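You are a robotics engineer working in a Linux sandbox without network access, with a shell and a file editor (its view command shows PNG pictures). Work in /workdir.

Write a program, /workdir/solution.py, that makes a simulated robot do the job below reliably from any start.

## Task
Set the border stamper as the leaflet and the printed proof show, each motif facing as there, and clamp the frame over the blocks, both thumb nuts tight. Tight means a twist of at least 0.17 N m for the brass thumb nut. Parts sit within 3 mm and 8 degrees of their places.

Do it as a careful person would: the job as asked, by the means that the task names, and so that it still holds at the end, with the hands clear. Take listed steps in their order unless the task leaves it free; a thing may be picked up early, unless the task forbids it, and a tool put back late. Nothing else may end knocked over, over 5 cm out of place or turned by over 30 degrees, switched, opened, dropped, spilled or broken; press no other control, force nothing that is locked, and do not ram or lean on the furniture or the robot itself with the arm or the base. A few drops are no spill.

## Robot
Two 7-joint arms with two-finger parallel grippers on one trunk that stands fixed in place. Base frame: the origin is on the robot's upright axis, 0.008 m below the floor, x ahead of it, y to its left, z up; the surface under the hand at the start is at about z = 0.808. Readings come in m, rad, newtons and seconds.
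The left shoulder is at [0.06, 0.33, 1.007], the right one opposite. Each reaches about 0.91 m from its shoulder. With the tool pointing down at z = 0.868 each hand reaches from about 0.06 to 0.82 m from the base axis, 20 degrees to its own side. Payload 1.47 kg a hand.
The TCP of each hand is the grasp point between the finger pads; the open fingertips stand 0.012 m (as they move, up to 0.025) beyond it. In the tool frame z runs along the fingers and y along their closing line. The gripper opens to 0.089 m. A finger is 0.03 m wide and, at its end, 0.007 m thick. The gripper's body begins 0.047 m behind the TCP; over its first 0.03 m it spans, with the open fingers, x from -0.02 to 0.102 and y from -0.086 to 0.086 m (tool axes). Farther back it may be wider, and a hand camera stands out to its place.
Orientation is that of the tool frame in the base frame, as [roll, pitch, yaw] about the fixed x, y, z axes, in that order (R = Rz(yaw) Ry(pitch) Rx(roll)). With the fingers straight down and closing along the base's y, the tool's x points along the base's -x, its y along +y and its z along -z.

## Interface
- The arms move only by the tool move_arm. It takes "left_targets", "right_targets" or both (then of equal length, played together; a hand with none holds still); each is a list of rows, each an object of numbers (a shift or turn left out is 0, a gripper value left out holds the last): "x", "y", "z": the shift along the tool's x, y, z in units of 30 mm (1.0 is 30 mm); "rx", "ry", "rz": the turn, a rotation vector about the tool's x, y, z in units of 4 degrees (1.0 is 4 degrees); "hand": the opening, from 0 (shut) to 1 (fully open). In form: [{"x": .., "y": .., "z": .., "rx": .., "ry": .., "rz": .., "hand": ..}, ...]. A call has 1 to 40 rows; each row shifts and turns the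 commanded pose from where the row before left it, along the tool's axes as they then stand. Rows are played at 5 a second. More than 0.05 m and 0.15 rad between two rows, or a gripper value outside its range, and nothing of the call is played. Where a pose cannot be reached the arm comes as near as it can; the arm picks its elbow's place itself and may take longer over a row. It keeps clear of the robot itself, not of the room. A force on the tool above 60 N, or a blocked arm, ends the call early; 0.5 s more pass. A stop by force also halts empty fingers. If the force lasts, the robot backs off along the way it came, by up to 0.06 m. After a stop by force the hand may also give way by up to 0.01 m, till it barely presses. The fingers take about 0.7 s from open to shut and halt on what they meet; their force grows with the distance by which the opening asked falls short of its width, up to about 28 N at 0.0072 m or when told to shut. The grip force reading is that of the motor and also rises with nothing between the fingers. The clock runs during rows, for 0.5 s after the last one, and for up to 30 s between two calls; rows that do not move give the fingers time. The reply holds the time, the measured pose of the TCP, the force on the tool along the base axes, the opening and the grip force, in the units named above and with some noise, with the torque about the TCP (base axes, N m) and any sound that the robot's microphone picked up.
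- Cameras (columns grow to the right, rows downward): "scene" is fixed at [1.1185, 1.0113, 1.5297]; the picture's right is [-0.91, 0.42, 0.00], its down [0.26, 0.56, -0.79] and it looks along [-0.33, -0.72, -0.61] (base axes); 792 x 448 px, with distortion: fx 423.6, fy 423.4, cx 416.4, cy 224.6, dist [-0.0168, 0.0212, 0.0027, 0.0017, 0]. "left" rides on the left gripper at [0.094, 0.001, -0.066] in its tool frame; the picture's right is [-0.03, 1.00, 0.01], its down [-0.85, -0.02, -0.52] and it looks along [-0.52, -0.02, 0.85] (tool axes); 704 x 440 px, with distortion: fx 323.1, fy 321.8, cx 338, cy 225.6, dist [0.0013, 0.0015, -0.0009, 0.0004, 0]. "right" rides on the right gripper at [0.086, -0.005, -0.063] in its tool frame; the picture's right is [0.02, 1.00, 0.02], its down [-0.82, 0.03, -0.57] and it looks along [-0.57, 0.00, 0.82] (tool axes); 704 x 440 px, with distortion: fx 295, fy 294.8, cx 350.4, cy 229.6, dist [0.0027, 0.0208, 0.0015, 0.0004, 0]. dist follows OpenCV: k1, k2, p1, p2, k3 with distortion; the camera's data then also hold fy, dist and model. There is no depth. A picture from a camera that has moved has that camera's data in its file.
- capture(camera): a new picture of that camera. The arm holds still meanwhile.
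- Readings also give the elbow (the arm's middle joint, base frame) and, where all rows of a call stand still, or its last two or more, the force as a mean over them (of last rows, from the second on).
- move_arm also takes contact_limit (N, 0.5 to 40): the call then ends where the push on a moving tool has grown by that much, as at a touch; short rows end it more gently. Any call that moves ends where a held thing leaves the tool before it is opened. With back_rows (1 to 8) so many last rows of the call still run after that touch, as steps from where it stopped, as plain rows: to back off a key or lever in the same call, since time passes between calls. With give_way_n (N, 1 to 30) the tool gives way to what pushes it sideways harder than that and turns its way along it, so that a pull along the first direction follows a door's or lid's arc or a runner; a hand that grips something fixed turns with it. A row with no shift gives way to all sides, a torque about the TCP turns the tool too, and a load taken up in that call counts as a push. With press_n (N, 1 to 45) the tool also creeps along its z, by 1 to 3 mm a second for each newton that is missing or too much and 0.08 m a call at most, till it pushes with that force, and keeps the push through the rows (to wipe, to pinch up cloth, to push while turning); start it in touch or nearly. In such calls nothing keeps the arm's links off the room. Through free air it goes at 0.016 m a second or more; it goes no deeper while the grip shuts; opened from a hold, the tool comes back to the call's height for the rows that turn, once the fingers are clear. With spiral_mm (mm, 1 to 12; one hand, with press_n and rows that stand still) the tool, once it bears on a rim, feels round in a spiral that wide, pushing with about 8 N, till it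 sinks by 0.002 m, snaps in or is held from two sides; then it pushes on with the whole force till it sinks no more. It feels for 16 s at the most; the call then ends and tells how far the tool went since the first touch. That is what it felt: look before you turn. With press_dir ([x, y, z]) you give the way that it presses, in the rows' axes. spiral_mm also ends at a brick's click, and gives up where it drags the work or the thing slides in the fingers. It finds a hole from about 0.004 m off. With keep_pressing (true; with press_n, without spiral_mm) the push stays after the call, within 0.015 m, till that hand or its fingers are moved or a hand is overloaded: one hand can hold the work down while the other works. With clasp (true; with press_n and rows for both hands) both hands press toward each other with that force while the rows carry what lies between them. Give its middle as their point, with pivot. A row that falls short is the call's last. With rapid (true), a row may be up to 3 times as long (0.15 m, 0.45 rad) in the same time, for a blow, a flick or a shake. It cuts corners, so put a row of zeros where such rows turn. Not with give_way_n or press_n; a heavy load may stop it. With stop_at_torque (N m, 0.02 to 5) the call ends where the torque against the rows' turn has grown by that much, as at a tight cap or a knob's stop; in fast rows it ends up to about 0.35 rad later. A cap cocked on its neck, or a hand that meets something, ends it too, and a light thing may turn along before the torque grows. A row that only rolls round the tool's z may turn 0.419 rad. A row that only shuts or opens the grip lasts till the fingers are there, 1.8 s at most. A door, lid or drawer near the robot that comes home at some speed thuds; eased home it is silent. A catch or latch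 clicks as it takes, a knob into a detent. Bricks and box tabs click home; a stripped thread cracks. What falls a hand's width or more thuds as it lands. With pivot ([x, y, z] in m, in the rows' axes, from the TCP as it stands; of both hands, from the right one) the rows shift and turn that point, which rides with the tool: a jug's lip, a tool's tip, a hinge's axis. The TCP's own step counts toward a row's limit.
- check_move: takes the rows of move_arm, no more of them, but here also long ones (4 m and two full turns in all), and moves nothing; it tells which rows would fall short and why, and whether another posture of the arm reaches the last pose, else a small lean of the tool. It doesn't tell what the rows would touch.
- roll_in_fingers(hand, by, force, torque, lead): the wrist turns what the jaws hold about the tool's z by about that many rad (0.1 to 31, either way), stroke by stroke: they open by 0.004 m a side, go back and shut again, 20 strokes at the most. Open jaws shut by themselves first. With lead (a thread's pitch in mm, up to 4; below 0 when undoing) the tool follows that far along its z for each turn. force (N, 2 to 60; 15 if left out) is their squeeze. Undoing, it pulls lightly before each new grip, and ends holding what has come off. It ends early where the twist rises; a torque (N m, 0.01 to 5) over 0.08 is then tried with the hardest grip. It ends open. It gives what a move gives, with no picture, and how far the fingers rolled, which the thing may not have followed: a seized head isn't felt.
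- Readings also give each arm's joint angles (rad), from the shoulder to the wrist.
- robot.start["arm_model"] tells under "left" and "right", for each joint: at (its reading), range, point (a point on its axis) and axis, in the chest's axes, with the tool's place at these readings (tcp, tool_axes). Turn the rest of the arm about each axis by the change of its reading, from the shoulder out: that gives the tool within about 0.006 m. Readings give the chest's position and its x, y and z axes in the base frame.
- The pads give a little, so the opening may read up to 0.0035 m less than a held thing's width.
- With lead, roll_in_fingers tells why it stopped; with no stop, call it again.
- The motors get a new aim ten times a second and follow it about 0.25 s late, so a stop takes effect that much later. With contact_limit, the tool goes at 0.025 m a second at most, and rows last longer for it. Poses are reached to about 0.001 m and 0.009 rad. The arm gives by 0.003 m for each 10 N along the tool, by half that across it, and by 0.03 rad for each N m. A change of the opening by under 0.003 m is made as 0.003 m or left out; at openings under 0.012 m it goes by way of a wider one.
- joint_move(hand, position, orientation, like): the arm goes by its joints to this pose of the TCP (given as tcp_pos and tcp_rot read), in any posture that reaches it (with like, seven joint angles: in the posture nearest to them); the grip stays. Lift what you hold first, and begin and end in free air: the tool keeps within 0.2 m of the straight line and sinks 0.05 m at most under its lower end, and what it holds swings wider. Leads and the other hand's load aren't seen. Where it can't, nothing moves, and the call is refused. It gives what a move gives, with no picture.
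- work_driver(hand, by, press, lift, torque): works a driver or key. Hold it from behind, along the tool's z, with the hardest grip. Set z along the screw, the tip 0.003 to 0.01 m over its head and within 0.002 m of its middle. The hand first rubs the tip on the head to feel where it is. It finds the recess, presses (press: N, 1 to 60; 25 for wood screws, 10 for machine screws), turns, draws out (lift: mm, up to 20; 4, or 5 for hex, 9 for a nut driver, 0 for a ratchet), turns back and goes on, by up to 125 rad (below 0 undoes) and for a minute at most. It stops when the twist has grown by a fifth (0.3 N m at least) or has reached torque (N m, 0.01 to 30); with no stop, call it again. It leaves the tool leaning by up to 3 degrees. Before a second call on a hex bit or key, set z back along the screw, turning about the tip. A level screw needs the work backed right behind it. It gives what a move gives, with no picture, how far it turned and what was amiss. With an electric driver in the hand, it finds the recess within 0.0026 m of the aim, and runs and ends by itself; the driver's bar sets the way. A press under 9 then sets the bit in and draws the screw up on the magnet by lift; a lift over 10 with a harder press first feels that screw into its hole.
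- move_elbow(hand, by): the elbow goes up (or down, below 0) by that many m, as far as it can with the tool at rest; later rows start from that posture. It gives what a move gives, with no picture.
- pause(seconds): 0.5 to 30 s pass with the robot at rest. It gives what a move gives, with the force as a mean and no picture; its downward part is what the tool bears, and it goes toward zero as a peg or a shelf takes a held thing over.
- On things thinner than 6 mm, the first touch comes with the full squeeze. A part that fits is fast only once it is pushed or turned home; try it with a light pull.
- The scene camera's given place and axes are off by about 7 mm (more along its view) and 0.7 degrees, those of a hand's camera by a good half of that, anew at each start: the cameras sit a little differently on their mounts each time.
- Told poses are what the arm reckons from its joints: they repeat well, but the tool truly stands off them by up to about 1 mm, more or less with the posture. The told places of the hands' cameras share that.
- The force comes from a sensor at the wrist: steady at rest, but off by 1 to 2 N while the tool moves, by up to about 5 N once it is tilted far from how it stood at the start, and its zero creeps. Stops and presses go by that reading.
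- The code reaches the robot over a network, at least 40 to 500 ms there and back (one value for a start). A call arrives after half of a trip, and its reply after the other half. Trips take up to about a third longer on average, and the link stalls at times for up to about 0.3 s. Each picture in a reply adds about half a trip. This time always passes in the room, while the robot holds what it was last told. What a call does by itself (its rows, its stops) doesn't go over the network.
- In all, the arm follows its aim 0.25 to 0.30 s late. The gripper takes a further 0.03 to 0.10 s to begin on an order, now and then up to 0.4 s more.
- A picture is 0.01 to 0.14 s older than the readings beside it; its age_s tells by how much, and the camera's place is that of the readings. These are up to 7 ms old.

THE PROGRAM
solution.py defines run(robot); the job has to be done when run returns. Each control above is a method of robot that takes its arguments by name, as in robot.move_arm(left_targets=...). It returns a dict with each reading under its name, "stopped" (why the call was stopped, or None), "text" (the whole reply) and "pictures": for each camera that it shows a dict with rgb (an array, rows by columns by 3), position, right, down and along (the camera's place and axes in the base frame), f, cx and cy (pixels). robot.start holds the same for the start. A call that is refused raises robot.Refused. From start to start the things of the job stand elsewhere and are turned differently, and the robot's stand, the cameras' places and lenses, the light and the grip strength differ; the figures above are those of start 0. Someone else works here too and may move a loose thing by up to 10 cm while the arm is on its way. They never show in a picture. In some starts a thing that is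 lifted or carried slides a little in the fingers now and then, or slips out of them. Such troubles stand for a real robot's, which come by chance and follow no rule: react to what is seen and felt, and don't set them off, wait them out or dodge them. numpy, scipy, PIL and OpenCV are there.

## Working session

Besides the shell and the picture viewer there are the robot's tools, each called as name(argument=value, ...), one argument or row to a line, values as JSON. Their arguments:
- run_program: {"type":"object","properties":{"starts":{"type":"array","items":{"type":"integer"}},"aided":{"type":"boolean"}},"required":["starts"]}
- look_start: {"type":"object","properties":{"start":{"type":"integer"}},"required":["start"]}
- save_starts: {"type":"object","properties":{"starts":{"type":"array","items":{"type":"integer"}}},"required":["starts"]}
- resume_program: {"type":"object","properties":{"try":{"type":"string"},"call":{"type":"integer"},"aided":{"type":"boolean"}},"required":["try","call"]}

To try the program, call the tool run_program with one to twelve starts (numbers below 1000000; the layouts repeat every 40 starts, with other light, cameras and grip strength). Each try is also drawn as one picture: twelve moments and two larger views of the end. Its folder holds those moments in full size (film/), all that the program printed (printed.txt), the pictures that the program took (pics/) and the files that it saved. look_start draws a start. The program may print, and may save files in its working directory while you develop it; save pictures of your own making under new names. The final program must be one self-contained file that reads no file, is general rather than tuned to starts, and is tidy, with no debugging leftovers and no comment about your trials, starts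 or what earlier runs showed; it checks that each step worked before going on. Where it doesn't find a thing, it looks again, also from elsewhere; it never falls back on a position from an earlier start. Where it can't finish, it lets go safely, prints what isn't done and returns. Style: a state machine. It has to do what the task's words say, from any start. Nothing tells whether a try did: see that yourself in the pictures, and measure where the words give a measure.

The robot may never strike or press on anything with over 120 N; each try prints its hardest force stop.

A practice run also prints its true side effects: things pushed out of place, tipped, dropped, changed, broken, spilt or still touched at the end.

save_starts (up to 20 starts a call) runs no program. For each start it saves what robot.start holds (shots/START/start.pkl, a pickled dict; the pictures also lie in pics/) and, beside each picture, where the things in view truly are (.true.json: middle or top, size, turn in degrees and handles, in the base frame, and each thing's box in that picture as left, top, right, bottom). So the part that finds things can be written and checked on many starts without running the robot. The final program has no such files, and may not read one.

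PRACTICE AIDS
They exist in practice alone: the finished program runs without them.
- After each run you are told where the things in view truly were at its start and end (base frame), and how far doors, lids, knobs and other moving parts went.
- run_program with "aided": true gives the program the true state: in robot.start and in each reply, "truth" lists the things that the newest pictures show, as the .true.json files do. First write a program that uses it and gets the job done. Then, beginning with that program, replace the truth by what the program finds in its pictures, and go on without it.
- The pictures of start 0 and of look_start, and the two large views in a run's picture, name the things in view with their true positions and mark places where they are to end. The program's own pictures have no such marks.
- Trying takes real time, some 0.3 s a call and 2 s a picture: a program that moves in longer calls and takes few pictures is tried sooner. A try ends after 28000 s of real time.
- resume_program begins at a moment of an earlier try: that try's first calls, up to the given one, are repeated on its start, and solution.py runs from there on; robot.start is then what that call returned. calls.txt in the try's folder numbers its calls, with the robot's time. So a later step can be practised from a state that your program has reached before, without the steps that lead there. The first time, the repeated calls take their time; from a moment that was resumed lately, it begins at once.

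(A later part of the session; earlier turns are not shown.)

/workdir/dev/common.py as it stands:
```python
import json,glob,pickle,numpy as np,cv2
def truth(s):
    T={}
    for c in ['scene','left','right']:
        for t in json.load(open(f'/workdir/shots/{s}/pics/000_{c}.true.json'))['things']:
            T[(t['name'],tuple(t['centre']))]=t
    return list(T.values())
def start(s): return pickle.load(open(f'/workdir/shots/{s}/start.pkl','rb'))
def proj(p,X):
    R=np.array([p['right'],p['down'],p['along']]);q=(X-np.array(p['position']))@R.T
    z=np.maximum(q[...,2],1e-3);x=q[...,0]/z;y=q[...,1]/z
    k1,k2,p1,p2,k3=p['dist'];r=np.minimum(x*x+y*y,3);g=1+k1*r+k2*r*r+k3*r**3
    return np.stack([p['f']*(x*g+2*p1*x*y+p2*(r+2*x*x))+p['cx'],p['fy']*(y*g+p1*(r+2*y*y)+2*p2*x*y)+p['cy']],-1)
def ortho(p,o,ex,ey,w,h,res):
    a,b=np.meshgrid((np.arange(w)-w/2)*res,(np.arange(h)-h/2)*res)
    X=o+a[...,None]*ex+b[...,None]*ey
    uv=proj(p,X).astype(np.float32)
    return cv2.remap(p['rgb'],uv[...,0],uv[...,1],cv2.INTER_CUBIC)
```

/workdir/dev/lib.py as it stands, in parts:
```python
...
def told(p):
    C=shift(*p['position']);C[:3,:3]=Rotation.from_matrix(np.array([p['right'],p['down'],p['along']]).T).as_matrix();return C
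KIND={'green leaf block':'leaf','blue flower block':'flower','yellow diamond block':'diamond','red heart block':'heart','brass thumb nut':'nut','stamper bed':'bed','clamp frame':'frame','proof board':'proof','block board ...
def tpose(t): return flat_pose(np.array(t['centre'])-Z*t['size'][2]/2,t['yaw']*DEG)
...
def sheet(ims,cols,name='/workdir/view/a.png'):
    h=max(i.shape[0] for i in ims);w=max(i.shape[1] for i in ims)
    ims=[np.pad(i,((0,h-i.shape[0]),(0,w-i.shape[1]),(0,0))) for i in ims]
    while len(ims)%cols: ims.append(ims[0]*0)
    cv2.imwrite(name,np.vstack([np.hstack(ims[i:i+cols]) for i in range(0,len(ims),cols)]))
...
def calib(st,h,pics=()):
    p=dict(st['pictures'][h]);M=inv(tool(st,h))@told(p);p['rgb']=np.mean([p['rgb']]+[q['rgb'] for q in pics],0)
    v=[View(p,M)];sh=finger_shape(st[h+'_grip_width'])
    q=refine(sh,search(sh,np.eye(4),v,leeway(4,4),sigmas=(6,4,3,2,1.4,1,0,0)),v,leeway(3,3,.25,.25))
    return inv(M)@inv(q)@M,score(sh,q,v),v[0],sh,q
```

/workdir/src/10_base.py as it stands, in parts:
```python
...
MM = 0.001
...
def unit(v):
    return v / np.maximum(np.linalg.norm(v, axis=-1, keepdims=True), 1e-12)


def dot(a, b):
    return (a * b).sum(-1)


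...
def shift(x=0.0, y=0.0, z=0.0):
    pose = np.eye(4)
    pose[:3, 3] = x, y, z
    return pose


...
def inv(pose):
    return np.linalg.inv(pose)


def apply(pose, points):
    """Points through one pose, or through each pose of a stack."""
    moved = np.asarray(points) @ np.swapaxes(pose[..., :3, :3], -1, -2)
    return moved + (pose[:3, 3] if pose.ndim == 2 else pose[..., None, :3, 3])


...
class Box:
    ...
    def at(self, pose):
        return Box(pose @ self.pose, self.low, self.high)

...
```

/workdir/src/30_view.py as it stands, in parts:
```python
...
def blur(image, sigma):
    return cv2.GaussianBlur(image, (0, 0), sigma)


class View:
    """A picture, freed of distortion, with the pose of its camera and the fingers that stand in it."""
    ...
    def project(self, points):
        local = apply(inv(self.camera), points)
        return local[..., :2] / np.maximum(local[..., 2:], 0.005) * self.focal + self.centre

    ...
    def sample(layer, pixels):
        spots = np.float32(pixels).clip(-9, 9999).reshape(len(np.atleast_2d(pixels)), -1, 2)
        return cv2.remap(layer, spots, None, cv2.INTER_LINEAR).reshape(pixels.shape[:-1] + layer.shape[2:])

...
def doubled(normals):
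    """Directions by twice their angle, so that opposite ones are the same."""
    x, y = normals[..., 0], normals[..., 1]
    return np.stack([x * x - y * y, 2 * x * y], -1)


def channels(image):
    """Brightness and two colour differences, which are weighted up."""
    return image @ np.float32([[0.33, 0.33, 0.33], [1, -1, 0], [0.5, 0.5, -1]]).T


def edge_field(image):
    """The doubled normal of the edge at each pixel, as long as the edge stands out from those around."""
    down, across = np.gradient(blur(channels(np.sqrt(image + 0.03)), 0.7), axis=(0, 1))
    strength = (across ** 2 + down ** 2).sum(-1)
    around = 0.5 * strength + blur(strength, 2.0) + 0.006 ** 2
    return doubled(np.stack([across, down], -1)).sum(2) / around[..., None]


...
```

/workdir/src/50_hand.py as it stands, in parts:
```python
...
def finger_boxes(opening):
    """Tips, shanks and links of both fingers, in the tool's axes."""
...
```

run_program(
  starts=[7,2,5,8,11,12,15,20,24,27],
  aided=true,
)

```text
start 7: the program ran to its end; ended at 92 s after 46 calls; force stops 0; side effects: none; picture: runs/012_start7/film.png
truly, at the start (base frame, m): stamper bed middle [0.798, 0.126, 0.82], turned -138.0 degrees; green leaf block middle [0.331, -0.108, 0.814], turned 30.0 degrees; blue flower block middle [0.526, -0.162, 0.822], turned -10.0 degrees; green leaf block middle [0.382, -0.024, 0.814], turned 174.0 degrees; yellow diamond block middle [0.653, -0.049, 0.822], turned 0.0 degrees; red heart block middle [0.584, -0.011, 0.822], turned -150.0 degrees; yellow diamond block middle [0.578, -0.093, 0.822], turned -170.0 degrees; green leaf block middle [0.534, -0.053, 0.822], turned -24.0 degrees; blue flower block middle [0.416, -0.197, 0.814], turned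 -156.0 degrees; green leaf block middle [0.477, 0.067, 0.814], turned -135.0 degrees; clamp frame middle [0.708, 0.2, 0.822], turned -131.0 degrees; brass thumb nut middle [0.357, -0.169, 0.81], turned 103.0 degrees; brass thumb nut middle [0.381, -0.277, 0.81], turned -170.0 degrees; block board middle [0.524, -0.062, 0.806], turned -134.0 degrees; filling cup middle [0.47, -0.37, 0.85], turned 76.0 degrees; proof board middle [0.689, 0.217, 0.81], turned -131.0 degrees
truly, at the end (base frame, m): stamper bed middle [0.8, 0.126, 0.82], turned -138.0 degrees; green leaf block middle [0.331, -0.108, 0.814], turned 30.0 degrees; blue flower block middle [0.526, -0.162, 0.822], turned -10.0 degrees; green leaf block middle [0.382, -0.024, 0.814], turned 174.0 degrees; yellow diamond block middle [0.653, -0.049, 0.822], turned 0.0 degrees; red heart block middle [0.584, -0.011, 0.822], turned -150.0 degrees; yellow diamond block middle [0.578, -0.093, 0.822], turned -170.0 degrees; green leaf block middle [0.534, -0.053, 0.822], turned -24.0 degrees; blue flower block middle [0.416, -0.197, 0.814], turned -156.0 degrees; green leaf block middle [0.477, 0.067, 0.814], turned -135.0 degrees; clamp frame middle [0.708, 0.2, 0.822], turned -131.0 degrees; brass thumb nut middle [0.357, -0.169, 0.81], turned 103.0 degrees; brass thumb nut middle [0.381, -0.277, 0.81], turned -170.0 degrees; block board middle [0.524, -0.062, 0.806], turned -134.0 degrees; proof board middle [0.689, 0.217, 0.81], turned -131.0 degrees; filler flap middle [0.971, 0.017, 0.916], turned to 0.0 degrees (shut 0.0, open 125.0)
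truly, parts that move: trigger turns from 0 (shut) to 17 (open) degrees: -0 at the start, -0 to -0 on the way, -0 at the end; spray button slides from 0 (shut) to 5 (open) mm: -0 at the start, -0 to -0 on the way, -0 at the end; filler flap turns from 0 (shut) to 125 (open) degrees: 0 at the start, 0 to 0 on the way, 0 at the end
0.1122917596554035
(0, 0.02, 0) [-1.5 -1.3 -8.2] [-0.08  0.01 -0.03] 0.0562 [0.7983 0.1263 0.8227] [{'name': 'stamper bed', 'centre': [0.798, 0.126, 0.82], 'size': [0.35, 0.056, 0.035], 'yaw': -138.0, 'tilt': 0, 'foot_top_z': [0.802, 0.839]}]
(0, 0.17, 0) [-0.5  0.1 -9. ] [0.03 0.26 0.11] 0.0562 [0.8019 0.1295 0.8463] [{'name': 'stamper bed', 'centre': [0.803, 0.13, 0.849], 'size': [0.35, 0.056, 0.035], 'yaw': -138.0, 'tilt': 11, 'foot_top_z': [0.8, 0.898]}]
(0.06, 0.17, -0.03) [ 0.3  0.2 -8.7] [-0.04 -0.21  0.  ] 0.0562 [0.7543 0.0929 0.8463] [{'name': 'stamper bed', 'centre': [0.756, 0.093, 0.847], 'size': [0.35, 0.056, 0.035], 'yaw': -140.0, 'tilt': 10, 'foot_top_z': [0.8, 0.894]}]
(0.06, 0.17, -0.1) [ 0.1 -0.4 -8.6] [-0.2  -0.14 -0.13] 0.0562 [0.7476 0.1014 0.8463] [{'name': 'stamper bed', 'centre': [0.748, 0.101, 0.846], 'size': [0.35, 0.056, 0.035], 'yaw': -144.0, 'tilt': 10, 'foot_top_z': [0.8, 0.893]}]
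(0.06, 0.17, 0) [-1.  -0.1 -8.6] [0.   0.13 0.16] 0.0562 [0.7573 0.0894 0.8463] [{'name': 'stamper bed', 'centre': [0.759, 0.09, 0.846], 'size': [0.35, 0.056, 0.035], 'yaw': -138.0, 'tilt': 9, 'foot_top_z': [0.8, 0.892]}]
(0, 0.17, 0) [-0.3  0.3 -8.7] [0.03 0.25 0.07] 0.0562 [0.8019 0.1295 0.8463] [{'name': 'stamper bed', 'centre': [0.802, 0.129, 0.846], 'size': [0.35, 0.056, 0.035], 'yaw': -138.0, 'tilt': 9, 'foot_top_z': [0.8, 0.892]}]
(0, 0.0, 0) [-1.5 -0.8 -6. ] [ 0.   -0.02  0.03] 0.0562 [0.798  0.126  0.8195] [{'name': 'stamper bed', 'centre': [0.8, 0.126, 0.82], 'size': [0.35, 0.056, 0.035], 'yaw': -138.0, 'tilt': 0, 'foot_top_z': [0.802, 0.837]}]

start 2: the program ran to its end; ended at 67 s after 27 calls; force stops 0; side effects: none; picture: runs/012_start2/film.png
truly, at the start (base frame, m): stamper bed middle [0.715, 0.251, 0.812], turned -90.0 degrees; green leaf block middle [0.723, 0.03, 0.815], turned -137.0 degrees; blue flower block middle [0.621, -0.18, 0.815], turned -94.0 degrees; green leaf block middle [0.658, -0.109, 0.815], turned 34.0 degrees; yellow diamond block middle [0.584, -0.227, 0.806], turned 102.0 degrees; red heart block middle [0.6, -0.113, 0.815], turned 68.0 degrees; yellow diamond block middle [0.732, -0.065, 0.815], turned 67.0 degrees; green leaf block middle [0.64, -0.238, 0.806], turned 87.0 degrees; blue flower block middle [0.682, -0.054, 0.815], turned 144.0 degrees; green leaf block middle [0.727, -0.225, 0.806], turned 169.0 degrees; clamp frame middle [0.614, 0.213, 0.81], turned -155.0 degrees; brass thumb nut middle [0.794, -0.147, 0.802], turned 17.0 degrees; brass thumb nut middle [0.604, 0.011, 0.81], turned 96.0 degrees; proof board middle [0.6, 0.232, 0.803], turned -83.0 degrees; block board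 middle [0.678, -0.082, 0.799], turned -84.0 degrees
truly, at the end (base frame, m): stamper bed middle [0.715, 0.251, 0.812], turned -90.0 degrees; green leaf block middle [0.723, 0.03, 0.815], turned -137.0 degrees; blue flower block middle [0.621, -0.18, 0.815], turned -94.0 degrees; green leaf block middle [0.658, -0.109, 0.815], turned 34.0 degrees; yellow diamond block middle [0.584, -0.227, 0.806], turned 102.0 degrees; red heart block middle [0.6, -0.113, 0.815], turned 68.0 degrees; yellow diamond block middle [0.732, -0.065, 0.815], turned 67.0 degrees; green leaf block middle [0.64, -0.238, 0.806], turned 87.0 degrees; blue flower block middle [0.682, -0.054, 0.815], turned 144.0 degrees; green leaf block middle [0.727, -0.225, 0.806], turned 169.0 degrees; clamp frame middle [0.614, 0.213, 0.81], turned -155.0 degrees; brass thumb nut middle [0.794, -0.147, 0.802], turned 17.0 degrees; brass thumb nut middle [0.604, 0.011, 0.81], turned 96.0 degrees; block board middle [0.678, -0.082, 0.799], turned -84.0 degrees; filling cup middle [0.886, -0.305, 0.842], turned 121.0 degrees; wooden clapper middle [0.979, -0.178, 0.816], turned -175.0 degrees
truly, parts that move: spray button slides from 0 (shut) to 5 (open) mm: -0 at the start, -0 to -0 on the way, -0 at the end; steam dial turns from 0 (shut) to 120 (open) degrees: 0 at the start, 0 to 0 on the way, 0 at the end; filler flap turns from 0 (shut) to 125 (open) degrees: 0 at the start, 0 to 0 on the way, 0 at the end

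start 5: the program ran to its end; ended at 63 s after 27 calls; force stops 0; side effects: none; picture: runs/012_start5/film.png
truly, at the start (base frame, m): stamper bed middle [0.815, 0.259, 0.824], turned -136.0 degrees; green leaf block middle [0.449, -0.014, 0.822], turned -44.0 degrees; blue flower block middle [0.542, 0.053, 0.826], turned -154.0 degrees; green leaf block middle [0.445, 0.102, 0.818], turned -117.0 degrees; yellow diamond block middle [0.692, 0.059, 0.818], turned 121.0 degrees; red heart block middle [0.587, 0.017, 0.826], turned -94.0 degrees; yellow diamond block middle [0.485, 0.127, 0.822], turned 150.0 degrees; green leaf block middle [0.392, -0.023, 0.818], turned 3.0 degrees; blue flower block middle [0.598, -0.085, 0.818], turned -89.0 degrees; green leaf block middle [0.634, -0.018, 0.818], turned -38.0 degrees; clamp frame middle [0.729, 0.32, 0.822], turned -29.0 degrees; brass thumb nut middle [0.45, -0.09, 0.814], turned -100.0 degrees; brass thumb nut middle [0.489, -0.061, 0.814], turned -35.0 degrees; block board middle [0.56, 0.06, 0.811], turned -128.0 degrees; filling cup middle [0.596, -0.299, 0.854], turned 54.0 degrees; trigger middle [0.686, -0.32, 0.956], turned to -0.0 degrees (shut 0.0, open 17.0)
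truly, at the end (base frame, m): stamper bed middle [0.815, 0.259, 0.824], turned -136.0 degrees; green leaf block middle [0.449, -0.014, 0.822], turned -44.0 degrees; blue flower block middle [0.542, 0.053, 0.826], turned -154.0 degrees; green leaf block middle [0.445, 0.102, 0.818], turned -117.0 degrees; yellow diamond block middle [0.692, 0.059, 0.818], turned 121.0 degrees; red heart block middle [0.587, 0.017, 0.826], turned -94.0 degrees; yellow diamond block middle [0.485, 0.127, 0.822], turned 150.0 degrees; green leaf block middle [0.392, -0.023, 0.818], turned 3.0 degrees; blue flower block middle [0.598, -0.085, 0.818], turned -89.0 degrees; green leaf block middle [0.634, -0.018, 0.818], turned -38.0 degrees; clamp frame middle [0.729, 0.32, 0.822], turned -29.0 degrees; brass thumb nut middle [0.45, -0.09, 0.814], turned -100.0 degrees; brass thumb nut middle [0.489, -0.061, 0.814], turned -35.0 degrees; block board middle [0.56, 0.06, 0.811], turned -128.0 degrees; wooden clapper middle [0.691, -0.211, 0.827], turned 143.0 degrees; proof board middle [0.737, 0.333, 0.815], turned -130.0 degrees
truly, parts that move: trigger turns from 0 (shut) to 17 (open) degrees: -0 at the start, -0 to -0 on the way, -0 at the end; spray button slides from 0 (shut) to 5 (open) mm: -0 at the start, -0 to -0 on the way, -0 at the end; filler flap turns from 0 (shut) to 125 (open) degrees: 0 at the start, 0 to 0 on the way, 0 at the end

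start 8: the program ran to its end; ended at 62 s after 27 calls; force stops 0; side effects: none; picture: runs/012_start8/film.png
truly, at the start (base frame, m): stamper bed middle [0.576, 0.229, 0.811], turned -93.0 degrees; green leaf block middle [0.512, -0.178, 0.813], turned 45.0 degrees; blue flower block middle [0.427, -0.012, 0.813], turned -14.0 degrees; green leaf block middle [0.354, -0.079, 0.805], turned 174.0 degrees; yellow diamond block middle [0.413, -0.273, 0.805], turned 123.0 degrees; red heart block middle [0.487, -0.119, 0.813], turned -150.0 degrees; yellow diamond block middle [0.363, -0.254, 0.805], turned -155.0 degrees; green leaf block middle [0.345, -0.147, 0.805], turned 59.0 degrees; blue flower block middle [0.482, -0.245, 0.805], turned 82.0 degrees; green leaf block middle [0.449, 0.034, 0.805], turned 172.0 degrees; clamp frame middle [0.458, 0.247, 0.809], turned -174.0 degrees; brass thumb nut middle [0.352, 0.015, 0.801], turned -97.0 degrees; brass thumb nut middle [0.526, 0.023, 0.804], turned 144.0 degrees; proof board middle [0.434, 0.238, 0.801], turned -92.0 degrees; block board middle [0.47, -0.094, 0.797], turned -92.0 degrees; filling cup middle [0.616, -0.32, 0.841], turned 69.0 degrees
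truly, at the end (base frame, m): stamper bed middle [0.576, 0.229, 0.811], turned -93.0 degrees; green leaf block middle [0.512, -0.178, 0.813], turned 45.0 degrees; blue flower block middle [0.427, -0.012, 0.813], turned -14.0 degrees; green leaf block middle [0.354, -0.079, 0.805], turned 174.0 degrees; yellow diamond block middle [0.413, -0.273, 0.805], turned 123.0 degrees; red heart block middle [0.487, -0.119, 0.813], turned -150.0 degrees; yellow diamond block middle [0.363, -0.254, 0.805], turned -155.0 degrees; green leaf block middle [0.345, -0.147, 0.805], turned 59.0 degrees; blue flower block middle [0.482, -0.245, 0.805], turned 82.0 degrees; green leaf block middle [0.449, 0.034, 0.805], turned 172.0 degrees; clamp frame middle [0.458, 0.247, 0.809], turned -174.0 degrees; brass thumb nut middle [0.352, 0.015, 0.801], turned -97.0 degrees; brass thumb nut middle [0.526, 0.023, 0.804], turned 144.0 degrees; block board middle [0.47, -0.094, 0.797], turned -92.0 degrees; filling cup middle [0.616, -0.32, 0.841], turned 69.0 degrees; wooden clapper middle [0.706, -0.23, 0.813], turned -11.0 degrees
truly, parts that move: steam dial turns from 0 (shut) to 120 (open) degrees: 0 at the start, 0 to 0 on the way, 0 at the end; spray button slides from 0 (shut) to 5 (open) mm: -0 at the start, -0 to -0 on the way, -0 at the end; trigger turns from 0 (shut) to 17 (open) degrees: -0 at the start, -0 to -0 on the way, -0 at the end; filler flap turns from 0 (shut) to 125 (open) degrees: 0 at the start, 0 to 0 on the way, 0 at the end

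start 11: the program ran to its end; ended at 69 s after 27 calls; force stops 0; side effects: none; picture: runs/012_start11/film.png
truly, at the start (base frame, m): stamper bed middle [0.781, 0.237, 0.827], turned -131.0 degrees; green leaf block middle [0.388, -0.099, 0.822], turned -38.0 degrees; blue flower block middle [0.333, -0.01, 0.822], turned 178.0 degrees; green leaf block middle [0.502, -0.096, 0.83], turned -93.0 degrees; yellow diamond block middle [0.393, 0.099, 0.822], turned 98.0 degrees; red heart block middle [0.49, 0.213, 0.822], turned -155.0 degrees; yellow diamond block middle [0.542, 0.038, 0.83], turned -46.0 degrees; green leaf block middle [0.425, 0.142, 0.822], turned 141.0 degrees; blue flower block middle [0.609, 0.047, 0.83], turned -167.0 degrees; green leaf block middle [0.619, -0.024, 0.822], turned 135.0 degrees; clamp frame middle [0.704, 0.328, 0.826], turned -95.0 degrees; brass thumb nut middle [0.312, -0.072, 0.817], turned 15.0 degrees; brass thumb nut middle [0.514, 0.139, 0.826], turned -90.0 degrees; filling cup middle [0.478, -0.24, 0.857], turned 52.0 degrees; block board middle [0.514, 0.038, 0.814], turned -129.0 degrees; trigger middle [0.634, -0.314, 0.96], turned to -0.0 degrees (shut 0.0, open 17.0)
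truly, at the end (base frame, m): stamper bed middle [0.781, 0.237, 0.827], turned -131.0 degrees; green leaf block middle [0.388, -0.099, 0.822], turned -38.0 degrees; blue flower block middle [0.333, -0.01, 0.822], turned 178.0 degrees; green leaf block middle [0.502, -0.096, 0.83], turned -93.0 degrees; yellow diamond block middle [0.393, 0.099, 0.822], turned 98.0 degrees; red heart block middle [0.49, 0.213, 0.822], turned -155.0 degrees; yellow diamond block middle [0.542, 0.038, 0.83], turned -46.0 degrees; green leaf block middle [0.425, 0.142, 0.822], turned 141.0 degrees; blue flower block middle [0.609, 0.047, 0.83], turned -167.0 degrees; green leaf block middle [0.619, -0.024, 0.822], turned 135.0 degrees; clamp frame middle [0.704, 0.328, 0.826], turned -95.0 degrees; brass thumb nut middle [0.312, -0.072, 0.817], turned 15.0 degrees; brass thumb nut middle [0.514, 0.139, 0.826], turned -90.0 degrees; block board middle [0.514, 0.038, 0.814], turned -129.0 degrees; filling cup middle [0.478, -0.24, 0.857], turned 52.0 degrees; wooden clapper middle [0.632, -0.2, 0.83], turned 141.0 degrees
truly, parts that move: trigger turns from 0 (shut) to 17 (open) degrees: -0 at the start, -0 to -0 on the way, -0 at the end; spray button slides from 0 (shut) to 5 (open) mm: -0 at the start, -0 to -0 on the way, -0 at the end; filler flap turns from 0 (shut) to 125 (open) degrees: 0 at the start, 0 to 0 on the way, 0 at the end; steam dial turns from 0 (shut) to 120 (open) degrees: 0 at the start, 0 to 0 on the way, 0 at the end

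start 12: the program ran to its end; ended at 68 s after 27 calls; force stops 0; side effects: none; picture: runs/012_start12/film.png
truly, at the start (base frame, m): stamper bed middle [0.757, 0.248, 0.815], turned -130.0 degrees; green leaf block middle [0.312, -0.016, 0.81], turned 49.0 degrees; blue flower block middle [0.36, 0.073, 0.81], turned 4.0 degrees; green leaf block middle [0.501, 0.085, 0.817], turned 14.0 degrees; yellow diamond block middle [0.478, -0.138, 0.81], turned 171.0 degrees; red heart block middle [0.506, 0.016, 0.817], turned -109.0 degrees; yellow diamond block middle [0.509, -0.049, 0.817], turned 22.0 degrees; green leaf block middle [0.475, 0.209, 0.81], turned 57.0 degrees; blue flower block middle [0.441, 0.152, 0.81], turned -38.0 degrees; green leaf block middle [0.506, 0.144, 0.817], turned -60.0 degrees; clamp frame middle [0.701, 0.327, 0.818], turned -125.0 degrees; brass thumb nut middle [0.418, -0.115, 0.805], turned -143.0 degrees; brass thumb nut middle [0.655, 0.066, 0.809], turned -89.0 degrees; block board middle [0.506, 0.041, 0.802], turned -132.0 degrees; filling cup middle [0.542, -0.274, 0.845], turned 45.0 degrees; wooden clapper middle [0.625, -0.22, 0.821], turned -39.0 degrees
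truly, at the end (base frame, m): stamper bed middle [0.757, 0.248, 0.815], turned -130.0 degrees; green leaf block middle [0.312, -0.016, 0.81], turned 49.0 degrees; blue flower block middle [0.36, 0.073, 0.81], turned 4.0 degrees; green leaf block middle [0.501, 0.085, 0.817], turned 14.0 degrees; yellow diamond block middle [0.478, -0.138, 0.81], turned 171.0 degrees; red heart block middle [0.506, 0.016, 0.817], turned -109.0 degrees; yellow diamond block middle [0.509, -0.049, 0.817], turned 22.0 degrees; green leaf block middle [0.475, 0.209, 0.81], turned 57.0 degrees; blue flower block middle [0.441, 0.152, 0.81], turned -38.0 degrees; green leaf block middle [0.506, 0.144, 0.817], turned -60.0 degrees; clamp frame middle [0.701, 0.327, 0.818], turned -125.0 degrees; brass thumb nut middle [0.418, -0.115, 0.805], turned -143.0 degrees; brass thumb nut middle [0.655, 0.066, 0.809], turned -89.0 degrees; block board middle [0.506, 0.041, 0.802], turned -132.0 degrees; wooden clapper middle [0.625, -0.22, 0.821], turned -39.0 degrees; filling cup middle [0.542, -0.274, 0.845], turned 45.0 degrees
truly, parts that move: trigger turns from 0 (shut) to 17 (open) degrees: -0 at the start, -0 to -0 on the way, -0 at the end; spray button slides from 0 (shut) to 5 (open) mm: -0 at the start, -0 to -0 on the way, -0 at the end; filler flap turns from 0 (shut) to 125 (open) degrees: 0 at the start, 0 to 0 on the way, 0 at the end

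start 15: the program ran to its end; ended at 76 s after 27 calls; force stops 0; side effects: none; picture: runs/012_start15/film.png
truly, at the start (base frame, m): stamper bed middle [0.792, 0.057, 0.819], turned -134.0 degrees; green leaf block middle [0.291, -0.23, 0.813], turned 55.0 degrees; blue flower block middle [0.354, -0.121, 0.82], turned 28.0 degrees; green leaf block middle [0.368, -0.038, 0.813], turned 149.0 degrees; yellow diamond block middle [0.452, -0.045, 0.82], turned -173.0 degrees; red heart block middle [0.395, -0.302, 0.813], turned -142.0 degrees; yellow diamond block middle [0.486, -0.257, 0.816], turned -52.0 degrees; green leaf block middle [0.495, -0.012, 0.82], turned -29.0 degrees; blue flower block middle [0.455, -0.187, 0.82], turned -24.0 degrees; green leaf block middle [0.587, -0.08, 0.82], turned 41.0 degrees; clamp frame middle [0.717, 0.141, 0.821], turned 45.0 degrees; brass thumb nut middle [0.579, -0.166, 0.812], turned -150.0 degrees; brass thumb nut middle [0.488, 0.051, 0.809], turned 77.0 degrees; block board middle [0.478, -0.116, 0.805], turned -138.0 degrees; filling cup middle [0.388, -0.387, 0.849], turned 15.0 degrees; trigger middle [0.525, -0.469, 0.951], turned to -0.0 degrees (shut 0.0, open 17.0)
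truly, at the end (base frame, m): stamper bed middle [0.792, 0.057, 0.819], turned -134.0 degrees; green leaf block middle [0.291, -0.23, 0.813], turned 55.0 degrees; blue flower block middle [0.354, -0.121, 0.82], turned 28.0 degrees; green leaf block middle [0.368, -0.038, 0.813], turned 149.0 degrees; yellow diamond block middle [0.452, -0.045, 0.82], turned -173.0 degrees; red heart block middle [0.395, -0.302, 0.813], turned -142.0 degrees; yellow diamond block middle [0.486, -0.257, 0.816], turned -52.0 degrees; green leaf block middle [0.495, -0.012, 0.82], turned -29.0 degrees; blue flower block middle [0.455, -0.187, 0.82], turned -24.0 degrees; green leaf block middle [0.587, -0.08, 0.82], turned 41.0 degrees; clamp frame middle [0.717, 0.141, 0.821], turned 45.0 degrees; brass thumb nut middle [0.579, -0.166, 0.812], turned -150.0 degrees; brass thumb nut middle [0.488, 0.051, 0.809], turned 77.0 degrees; block board middle [0.478, -0.116, 0.805], turned -138.0 degrees; wooden clapper middle [0.56, -0.388, 0.821], turned -47.0 degrees; filling cup middle [0.388, -0.387, 0.849], turned 15.0 degrees
truly, parts that move: trigger turns from 0 (shut) to 17 (open) degrees: -0 at the start, -0 to -0 on the way, -0 at the end; spray button slides from 0 (shut) to 5 (open) mm: -0 at the start, -0 to -0 on the way, -0 at the end; filler flap turns from 0 (shut) to 125 (open) degrees: 0 at the start, 0 to 0 on the way, 0 at the end

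start 20: the program ran to its end; ended at 66 s after 27 calls; force stops 0; side effects: none; picture: runs/012_start20/film.png
truly, at the start (base frame, m): stamper bed middle [0.817, 0.109, 0.827], turned -133.0 degrees; green leaf block middle [0.53, -0.268, 0.821], turned 72.0 degrees; blue flower block middle [0.473, -0.062, 0.828], turned 171.0 degrees; green leaf block middle [0.412, -0.139, 0.825], turned -73.0 degrees; yellow diamond block middle [0.43, -0.236, 0.821], turned -78.0 degrees; red heart block middle [0.44, -0.022, 0.821], turned -177.0 degrees; yellow diamond block middle [0.603, -0.012, 0.828], turned 39.0 degrees; green leaf block middle [0.488, 0.037, 0.821], turned 144.0 degrees; blue flower block middle [0.635, -0.091, 0.828], turned 101.0 degrees; green leaf block middle [0.566, -0.048, 0.828], turned 56.0 degrees; clamp frame middle [0.749, 0.152, 0.826], turned -37.0 degrees; brass thumb nut middle [0.406, -0.058, 0.817], turned 40.0 degrees; brass thumb nut middle [0.532, -0.128, 0.824], turned -41.0 degrees; block board middle [0.543, -0.094, 0.813], turned -133.0 degrees; filling cup middle [0.503, -0.393, 0.857], turned 89.0 degrees; trigger middle [0.624, -0.476, 0.959], turned to -0.0 degrees (shut 0.0, open 17.0)
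truly, at the end (base frame, m): stamper bed middle [0.817, 0.109, 0.827], turned -133.0 degrees; green leaf block middle [0.53, -0.268, 0.821], turned 72.0 degrees; blue flower block middle [0.473, -0.062, 0.828], turned 171.0 degrees; green leaf block middle [0.412, -0.139, 0.825], turned -73.0 degrees; yellow diamond block middle [0.43, -0.236, 0.821], turned -78.0 degrees; red heart block middle [0.44, -0.022, 0.821], turned -177.0 degrees; yellow diamond block middle [0.603, -0.012, 0.828], turned 39.0 degrees; green leaf block middle [0.488, 0.037, 0.821], turned 144.0 degrees; blue flower block middle [0.635, -0.091, 0.828], turned 101.0 degrees; green leaf block middle [0.566, -0.048, 0.828], turned 56.0 degrees; clamp frame middle [0.749, 0.152, 0.826], turned -37.0 degrees; brass thumb nut middle [0.406, -0.058, 0.817], turned 40.0 degrees; brass thumb nut middle [0.532, -0.128, 0.824], turned -41.0 degrees; block board middle [0.543, -0.094, 0.813], turned -133.0 degrees; filling cup middle [0.503, -0.393, 0.857], turned 89.0 degrees; wooden clapper middle [0.661, -0.363, 0.829], turned -40.0 degrees
truly, parts that move: trigger turns from 0 (shut) to 17 (open) degrees: -0 at the start, -0 to -0 on the way, -0 at the end; filler flap turns from 0 (shut) to 125 (open) degrees: 0 at the start, 0 to 0 on the way, 0 at the end

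start 24: the program ran to its end; ended at 66 s after 27 calls; force stops 0; side effects: none; picture: runs/012_start24/film.png
truly, at the start (base frame, m): stamper bed middle [0.816, 0.089, 0.824], turned -135.0 degrees; green leaf block middle [0.485, -0.245, 0.818], turned 107.0 degrees; blue flower block middle [0.474, 0.05, 0.818], turned 114.0 degrees; green leaf block middle [0.358, -0.165, 0.818], turned -136.0 degrees; yellow diamond block middle [0.445, -0.13, 0.826], turned -126.0 degrees; red heart block middle [0.507, -0.147, 0.826], turned 176.0 degrees; yellow diamond block middle [0.491, -0.063, 0.826], turned -67.0 degrees; green leaf block middle [0.407, -0.218, 0.818], turned 62.0 degrees; blue flower block middle [0.464, -0.011, 0.826], turned -165.0 degrees; green leaf block middle [0.529, -0.097, 0.826], turned -39.0 degrees; clamp frame middle [0.726, 0.15, 0.822], turned 65.0 degrees; brass thumb nut middle [0.554, -0.156, 0.822], turned 174.0 degrees; brass thumb nut middle [0.432, -0.045, 0.822], turned 151.0 degrees; block board middle [0.504, -0.082, 0.81], turned -141.0 degrees; filling cup middle [0.511, -0.401, 0.854], turned 86.0 degrees; trigger middle [0.573, -0.485, 0.956], turned to -0.0 degrees (shut 0.0, open 17.0)
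truly, at the end (base frame, m): stamper bed middle [0.816, 0.089, 0.824], turned -135.0 degrees; green leaf block middle [0.485, -0.245, 0.818], turned 107.0 degrees; blue flower block middle [0.474, 0.05, 0.818], turned 114.0 degrees; green leaf block middle [0.358, -0.165, 0.818], turned -136.0 degrees; yellow diamond block middle [0.445, -0.13, 0.826], turned -126.0 degrees; red heart block middle [0.507, -0.147, 0.826], turned 176.0 degrees; yellow diamond block middle [0.491, -0.063, 0.826], turned -67.0 degrees; green leaf block middle [0.407, -0.218, 0.818], turned 62.0 degrees; blue flower block middle [0.464, -0.011, 0.826], turned -165.0 degrees; green leaf block middle [0.529, -0.097, 0.826], turned -39.0 degrees; clamp frame middle [0.726, 0.15, 0.822], turned 65.0 degrees; brass thumb nut middle [0.554, -0.156, 0.822], turned 174.0 degrees; brass thumb nut middle [0.432, -0.045, 0.822], turned 151.0 degrees; block board middle [0.504, -0.082, 0.81], turned -141.0 degrees; filling cup middle [0.511, -0.401, 0.854], turned 86.0 degrees; wooden clapper middle [0.626, -0.376, 0.827], turned -44.0 degrees
truly, parts that move: trigger turns from 0 (shut) to 17 (open) degrees: -0 at the start, -0 to -0 on the way, -0 at the end; spray button slides from 0 (shut) to 5 (open) mm: -0 at the start, -0 to -0 on the way, -0 at the end; filler flap turns from 0 (shut) to 125 (open) degrees: 0 at the start, 0 to 0 on the way, 0 at the end

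start 27: the program ran to its end; ended at 65 s after 27 calls; force stops 0; side effects: none; picture: runs/012_start27/film.png
truly, at the start (base frame, m): stamper bed middle [0.806, 0.063, 0.825], turned -139.0 degrees; green leaf block middle [0.535, -0.149, 0.828], turned -117.0 degrees; blue flower block middle [0.448, -0.05, 0.828], turned 92.0 degrees; green leaf block middle [0.446, -0.21, 0.828], turned -79.0 degrees; yellow diamond block middle [0.587, -0.118, 0.828], turned -48.0 degrees; red heart block middle [0.277, -0.212, 0.82], turned -129.0 degrees; yellow diamond block middle [0.361, -0.227, 0.82], turned 111.0 degrees; green leaf block middle [0.504, -0.238, 0.828], turned 153.0 degrees; blue flower block middle [0.379, -0.161, 0.828], turned 86.0 degrees; green leaf block middle [0.579, -0.226, 0.82], turned 45.0 degrees; clamp frame middle [0.715, 0.09, 0.828], turned -164.0 degrees; brass thumb nut middle [0.408, -0.333, 0.815], turned 34.0 degrees; brass thumb nut middle [0.4, -0.121, 0.824], turned -162.0 degrees; filling cup middle [0.434, -0.416, 0.855], turned 98.0 degrees; trigger middle [0.582, -0.496, 0.958], turned to -0.0 degrees (shut 0.0, open 17.0); block board middle [0.487, -0.127, 0.812], turned -131.0 degrees
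truly, at the end (base frame, m): stamper bed middle [0.806, 0.063, 0.825], turned -139.0 degrees; green leaf block middle [0.535, -0.149, 0.828], turned -117.0 degrees; blue flower block middle [0.448, -0.05, 0.828], turned 92.0 degrees; green leaf block middle [0.446, -0.21, 0.828], turned -79.0 degrees; yellow diamond block middle [0.587, -0.118, 0.828], turned -48.0 degrees; red heart block middle [0.277, -0.212, 0.82], turned -129.0 degrees; yellow diamond block middle [0.361, -0.227, 0.82], turned 111.0 degrees; green leaf block middle [0.504, -0.238, 0.828], turned 153.0 degrees; blue flower block middle [0.379, -0.161, 0.828], turned 86.0 degrees; green leaf block middle [0.579, -0.226, 0.82], turned 45.0 degrees; clamp frame middle [0.715, 0.09, 0.828], turned -164.0 degrees; brass thumb nut middle [0.408, -0.333, 0.815], turned 34.0 degrees; brass thumb nut middle [0.4, -0.121, 0.824], turned -162.0 degrees; block board middle [0.487, -0.127, 0.812], turned -131.0 degrees; filling cup middle [0.434, -0.416, 0.855], turned 98.0 degrees; wooden clapper middle [0.608, -0.408, 0.83], turned -42.0 degrees
truly, parts that move: trigger turns from 0 (shut) to 17 (open) degrees: -0 at the start, -0 to -0 on the way, -0 at the end; spray button slides from 0 (shut) to 5 (open) mm: -0 at the start, -0 to -0 on the way, -0 at the end; filler flap turns from 0 (shut) to 125 (open) degrees: 0 at the start, 0 to 0 on the way, 0 at the end
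```

```bash
cd /workdir; cat >> dev/lib.py <<'E'
SETS=sorted(glob.glob('/workdir/runs/01[12]_start*/data.pkl'),key=lambda f:int(f.split('start')[1].split('/')[0]))
def load(f):
    st,D=pickle.load(open(f,'rb'))
    T=list({(t['name'],tuple(t['centre'])):t for d in D for t in d[5] if t['name'] in KIND}.values())
    E={h:calib(st,h,[d[2] for d in D if d[1]==h])[0] for h in ('left','right')}
    V={}
    for d in D: V.setdefault((d[0],d[1][0]),[]).append(View(d[2],told(d[2])@E[d[1]],[b.at(d[3]) for b in finger_boxes(d[4])]))
    for t in T: t['kind']=KIND[t['name']]
    return int(f.split('start')[1].split('/')[0]),V,T,{t['kind']:tpose(t) for t in T}
E
cat > src/40_find.py <<'E'
# ---------------------------------------------------------------- finding the things

class Plan:
    """A level rectangle round a pose, cut into cells, on which the pictures are laid out as seen from above."""

    def __init__(self, pose, length, width, cell):
        self.pose, self.cell = pose, cell
        self.xs, self.ys = (np.arange(-size / 2, size / 2, cell) for size in (length, width))
        self.points = apply(pose, np.stack(np.meshgrid(self.xs, self.ys, [0.0]), -1)[:, :, 0])

    def of(self, view):
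        pixels = view.project(self.points)
        return view.sample(view.image, pixels), cv2.erode(view.sample(view.free, pixels), np.ones((5, 5)))

    def mean(self, views, measure=lambda image: image):
        """A measure of the laid-out pictures, averaged over those that show each cell."""
        total, count = 0.0, 1e-6
        for view in views:
            image, seen = self.of(view)
            total, count = total + np.atleast_3d(measure(image)) * seen[..., None], count + seen[..., None]
        return np.float32(total / count).squeeze()

    def cells(self, points):
        return (apply(inv(self.pose), points)[..., :2] - (self.xs[0], self.ys[0])) / self.cell


def hue_of(image):
    """Hue in degrees, from -60 on, saturation and brightness."""
    hue, saturation, value = np.moveaxis(cv2.cvtColor(np.float32(image).reshape(-1, 1, 3), cv2.COLOR_RGB2HSV)
                                         .reshape(image.shape), -1, 0)
    return (hue + 60) % 360 - 60, saturation, value


def correlate(field, stencil):
    return sum(cv2.filter2D(field[..., k], -1, stencil[..., k], borderType=cv2.BORDER_CONSTANT) for k in (0, 1))


def roundness(image):
    """How much each cell of a millimetre plan is ringed by edges, as the middle of a part is."""
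    offsets = np.stack(np.meshgrid(*[np.arange(-22.0, 23)] * 2), -1)
    ring = np.exp(-((np.linalg.norm(offsets, axis=-1) - 13) / 4) ** 2)
    return correlate(edge_field(image), doubled(unit(offsets)) * ring[..., None] / ring.sum())


def tint(image):
    """Colour, with most of the brightness taken out."""
    return channels(image)[..., 1:] / np.sqrt(image.max(-1, keepdims=True) + 0.05)


def oddness(image):
    """How far a strong colour differs from that of the surroundings, on a millimetre plan."""
    colour = tint(image)
    around = np.dstack([cv2.medianBlur(np.uint8(127 + 125 * colour[..., k]), 61) for k in (0, 1)]) / 125 - 127 / 125
    away = np.linalg.norm(colour - around * (dot(colour, around) / (dot(around, around) + 1e-6)).clip(0, 1)[..., None], axis=-1)
    return blur(np.minimum(away, 0.25), 6)


E
cd dev; cat > t.py <<'E'
from lib import *
ims=[]
for f in SETS[:13:2]+SETS[7:8]:
    s,V,T,K=load(f);B=K['bed'];vs=V['parts','r']
    pl=Plan(B@shift(.38,-.07,.018),.46,.36,MM);t0=time.time()
    a=pl.mean(vs);r=pl.mean(vs,roundness);o=pl.mean(vs,oddness);print(s,len(vs),time.time()-t0)
    row=[(a**.8*255).astype(np.uint8)[...,::-1]]+[cv2.applyColorMap((m*k).clip(0,255).astype(np.uint8),cv2.COLORMAP_TURBO) for m,k in ((r,800),(o,1200))]
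    ims.append(cv2.resize(np.hstack(row)[::-1],None,fx=.6,fy=.6,interpolation=cv2.INTER_AREA))
sheet(ims,2)
E
timeout 500 python t.py
```

```text
0 4 0.5043866634368896
2 4 0.3564631938934326
7 4 0.4931526184082031
8 4 0.49767136573791504
12 4 0.49718284606933594
20 4 0.5103681087493896
27 4 0.5141768455505371
11 4 0.48535776138305664
```

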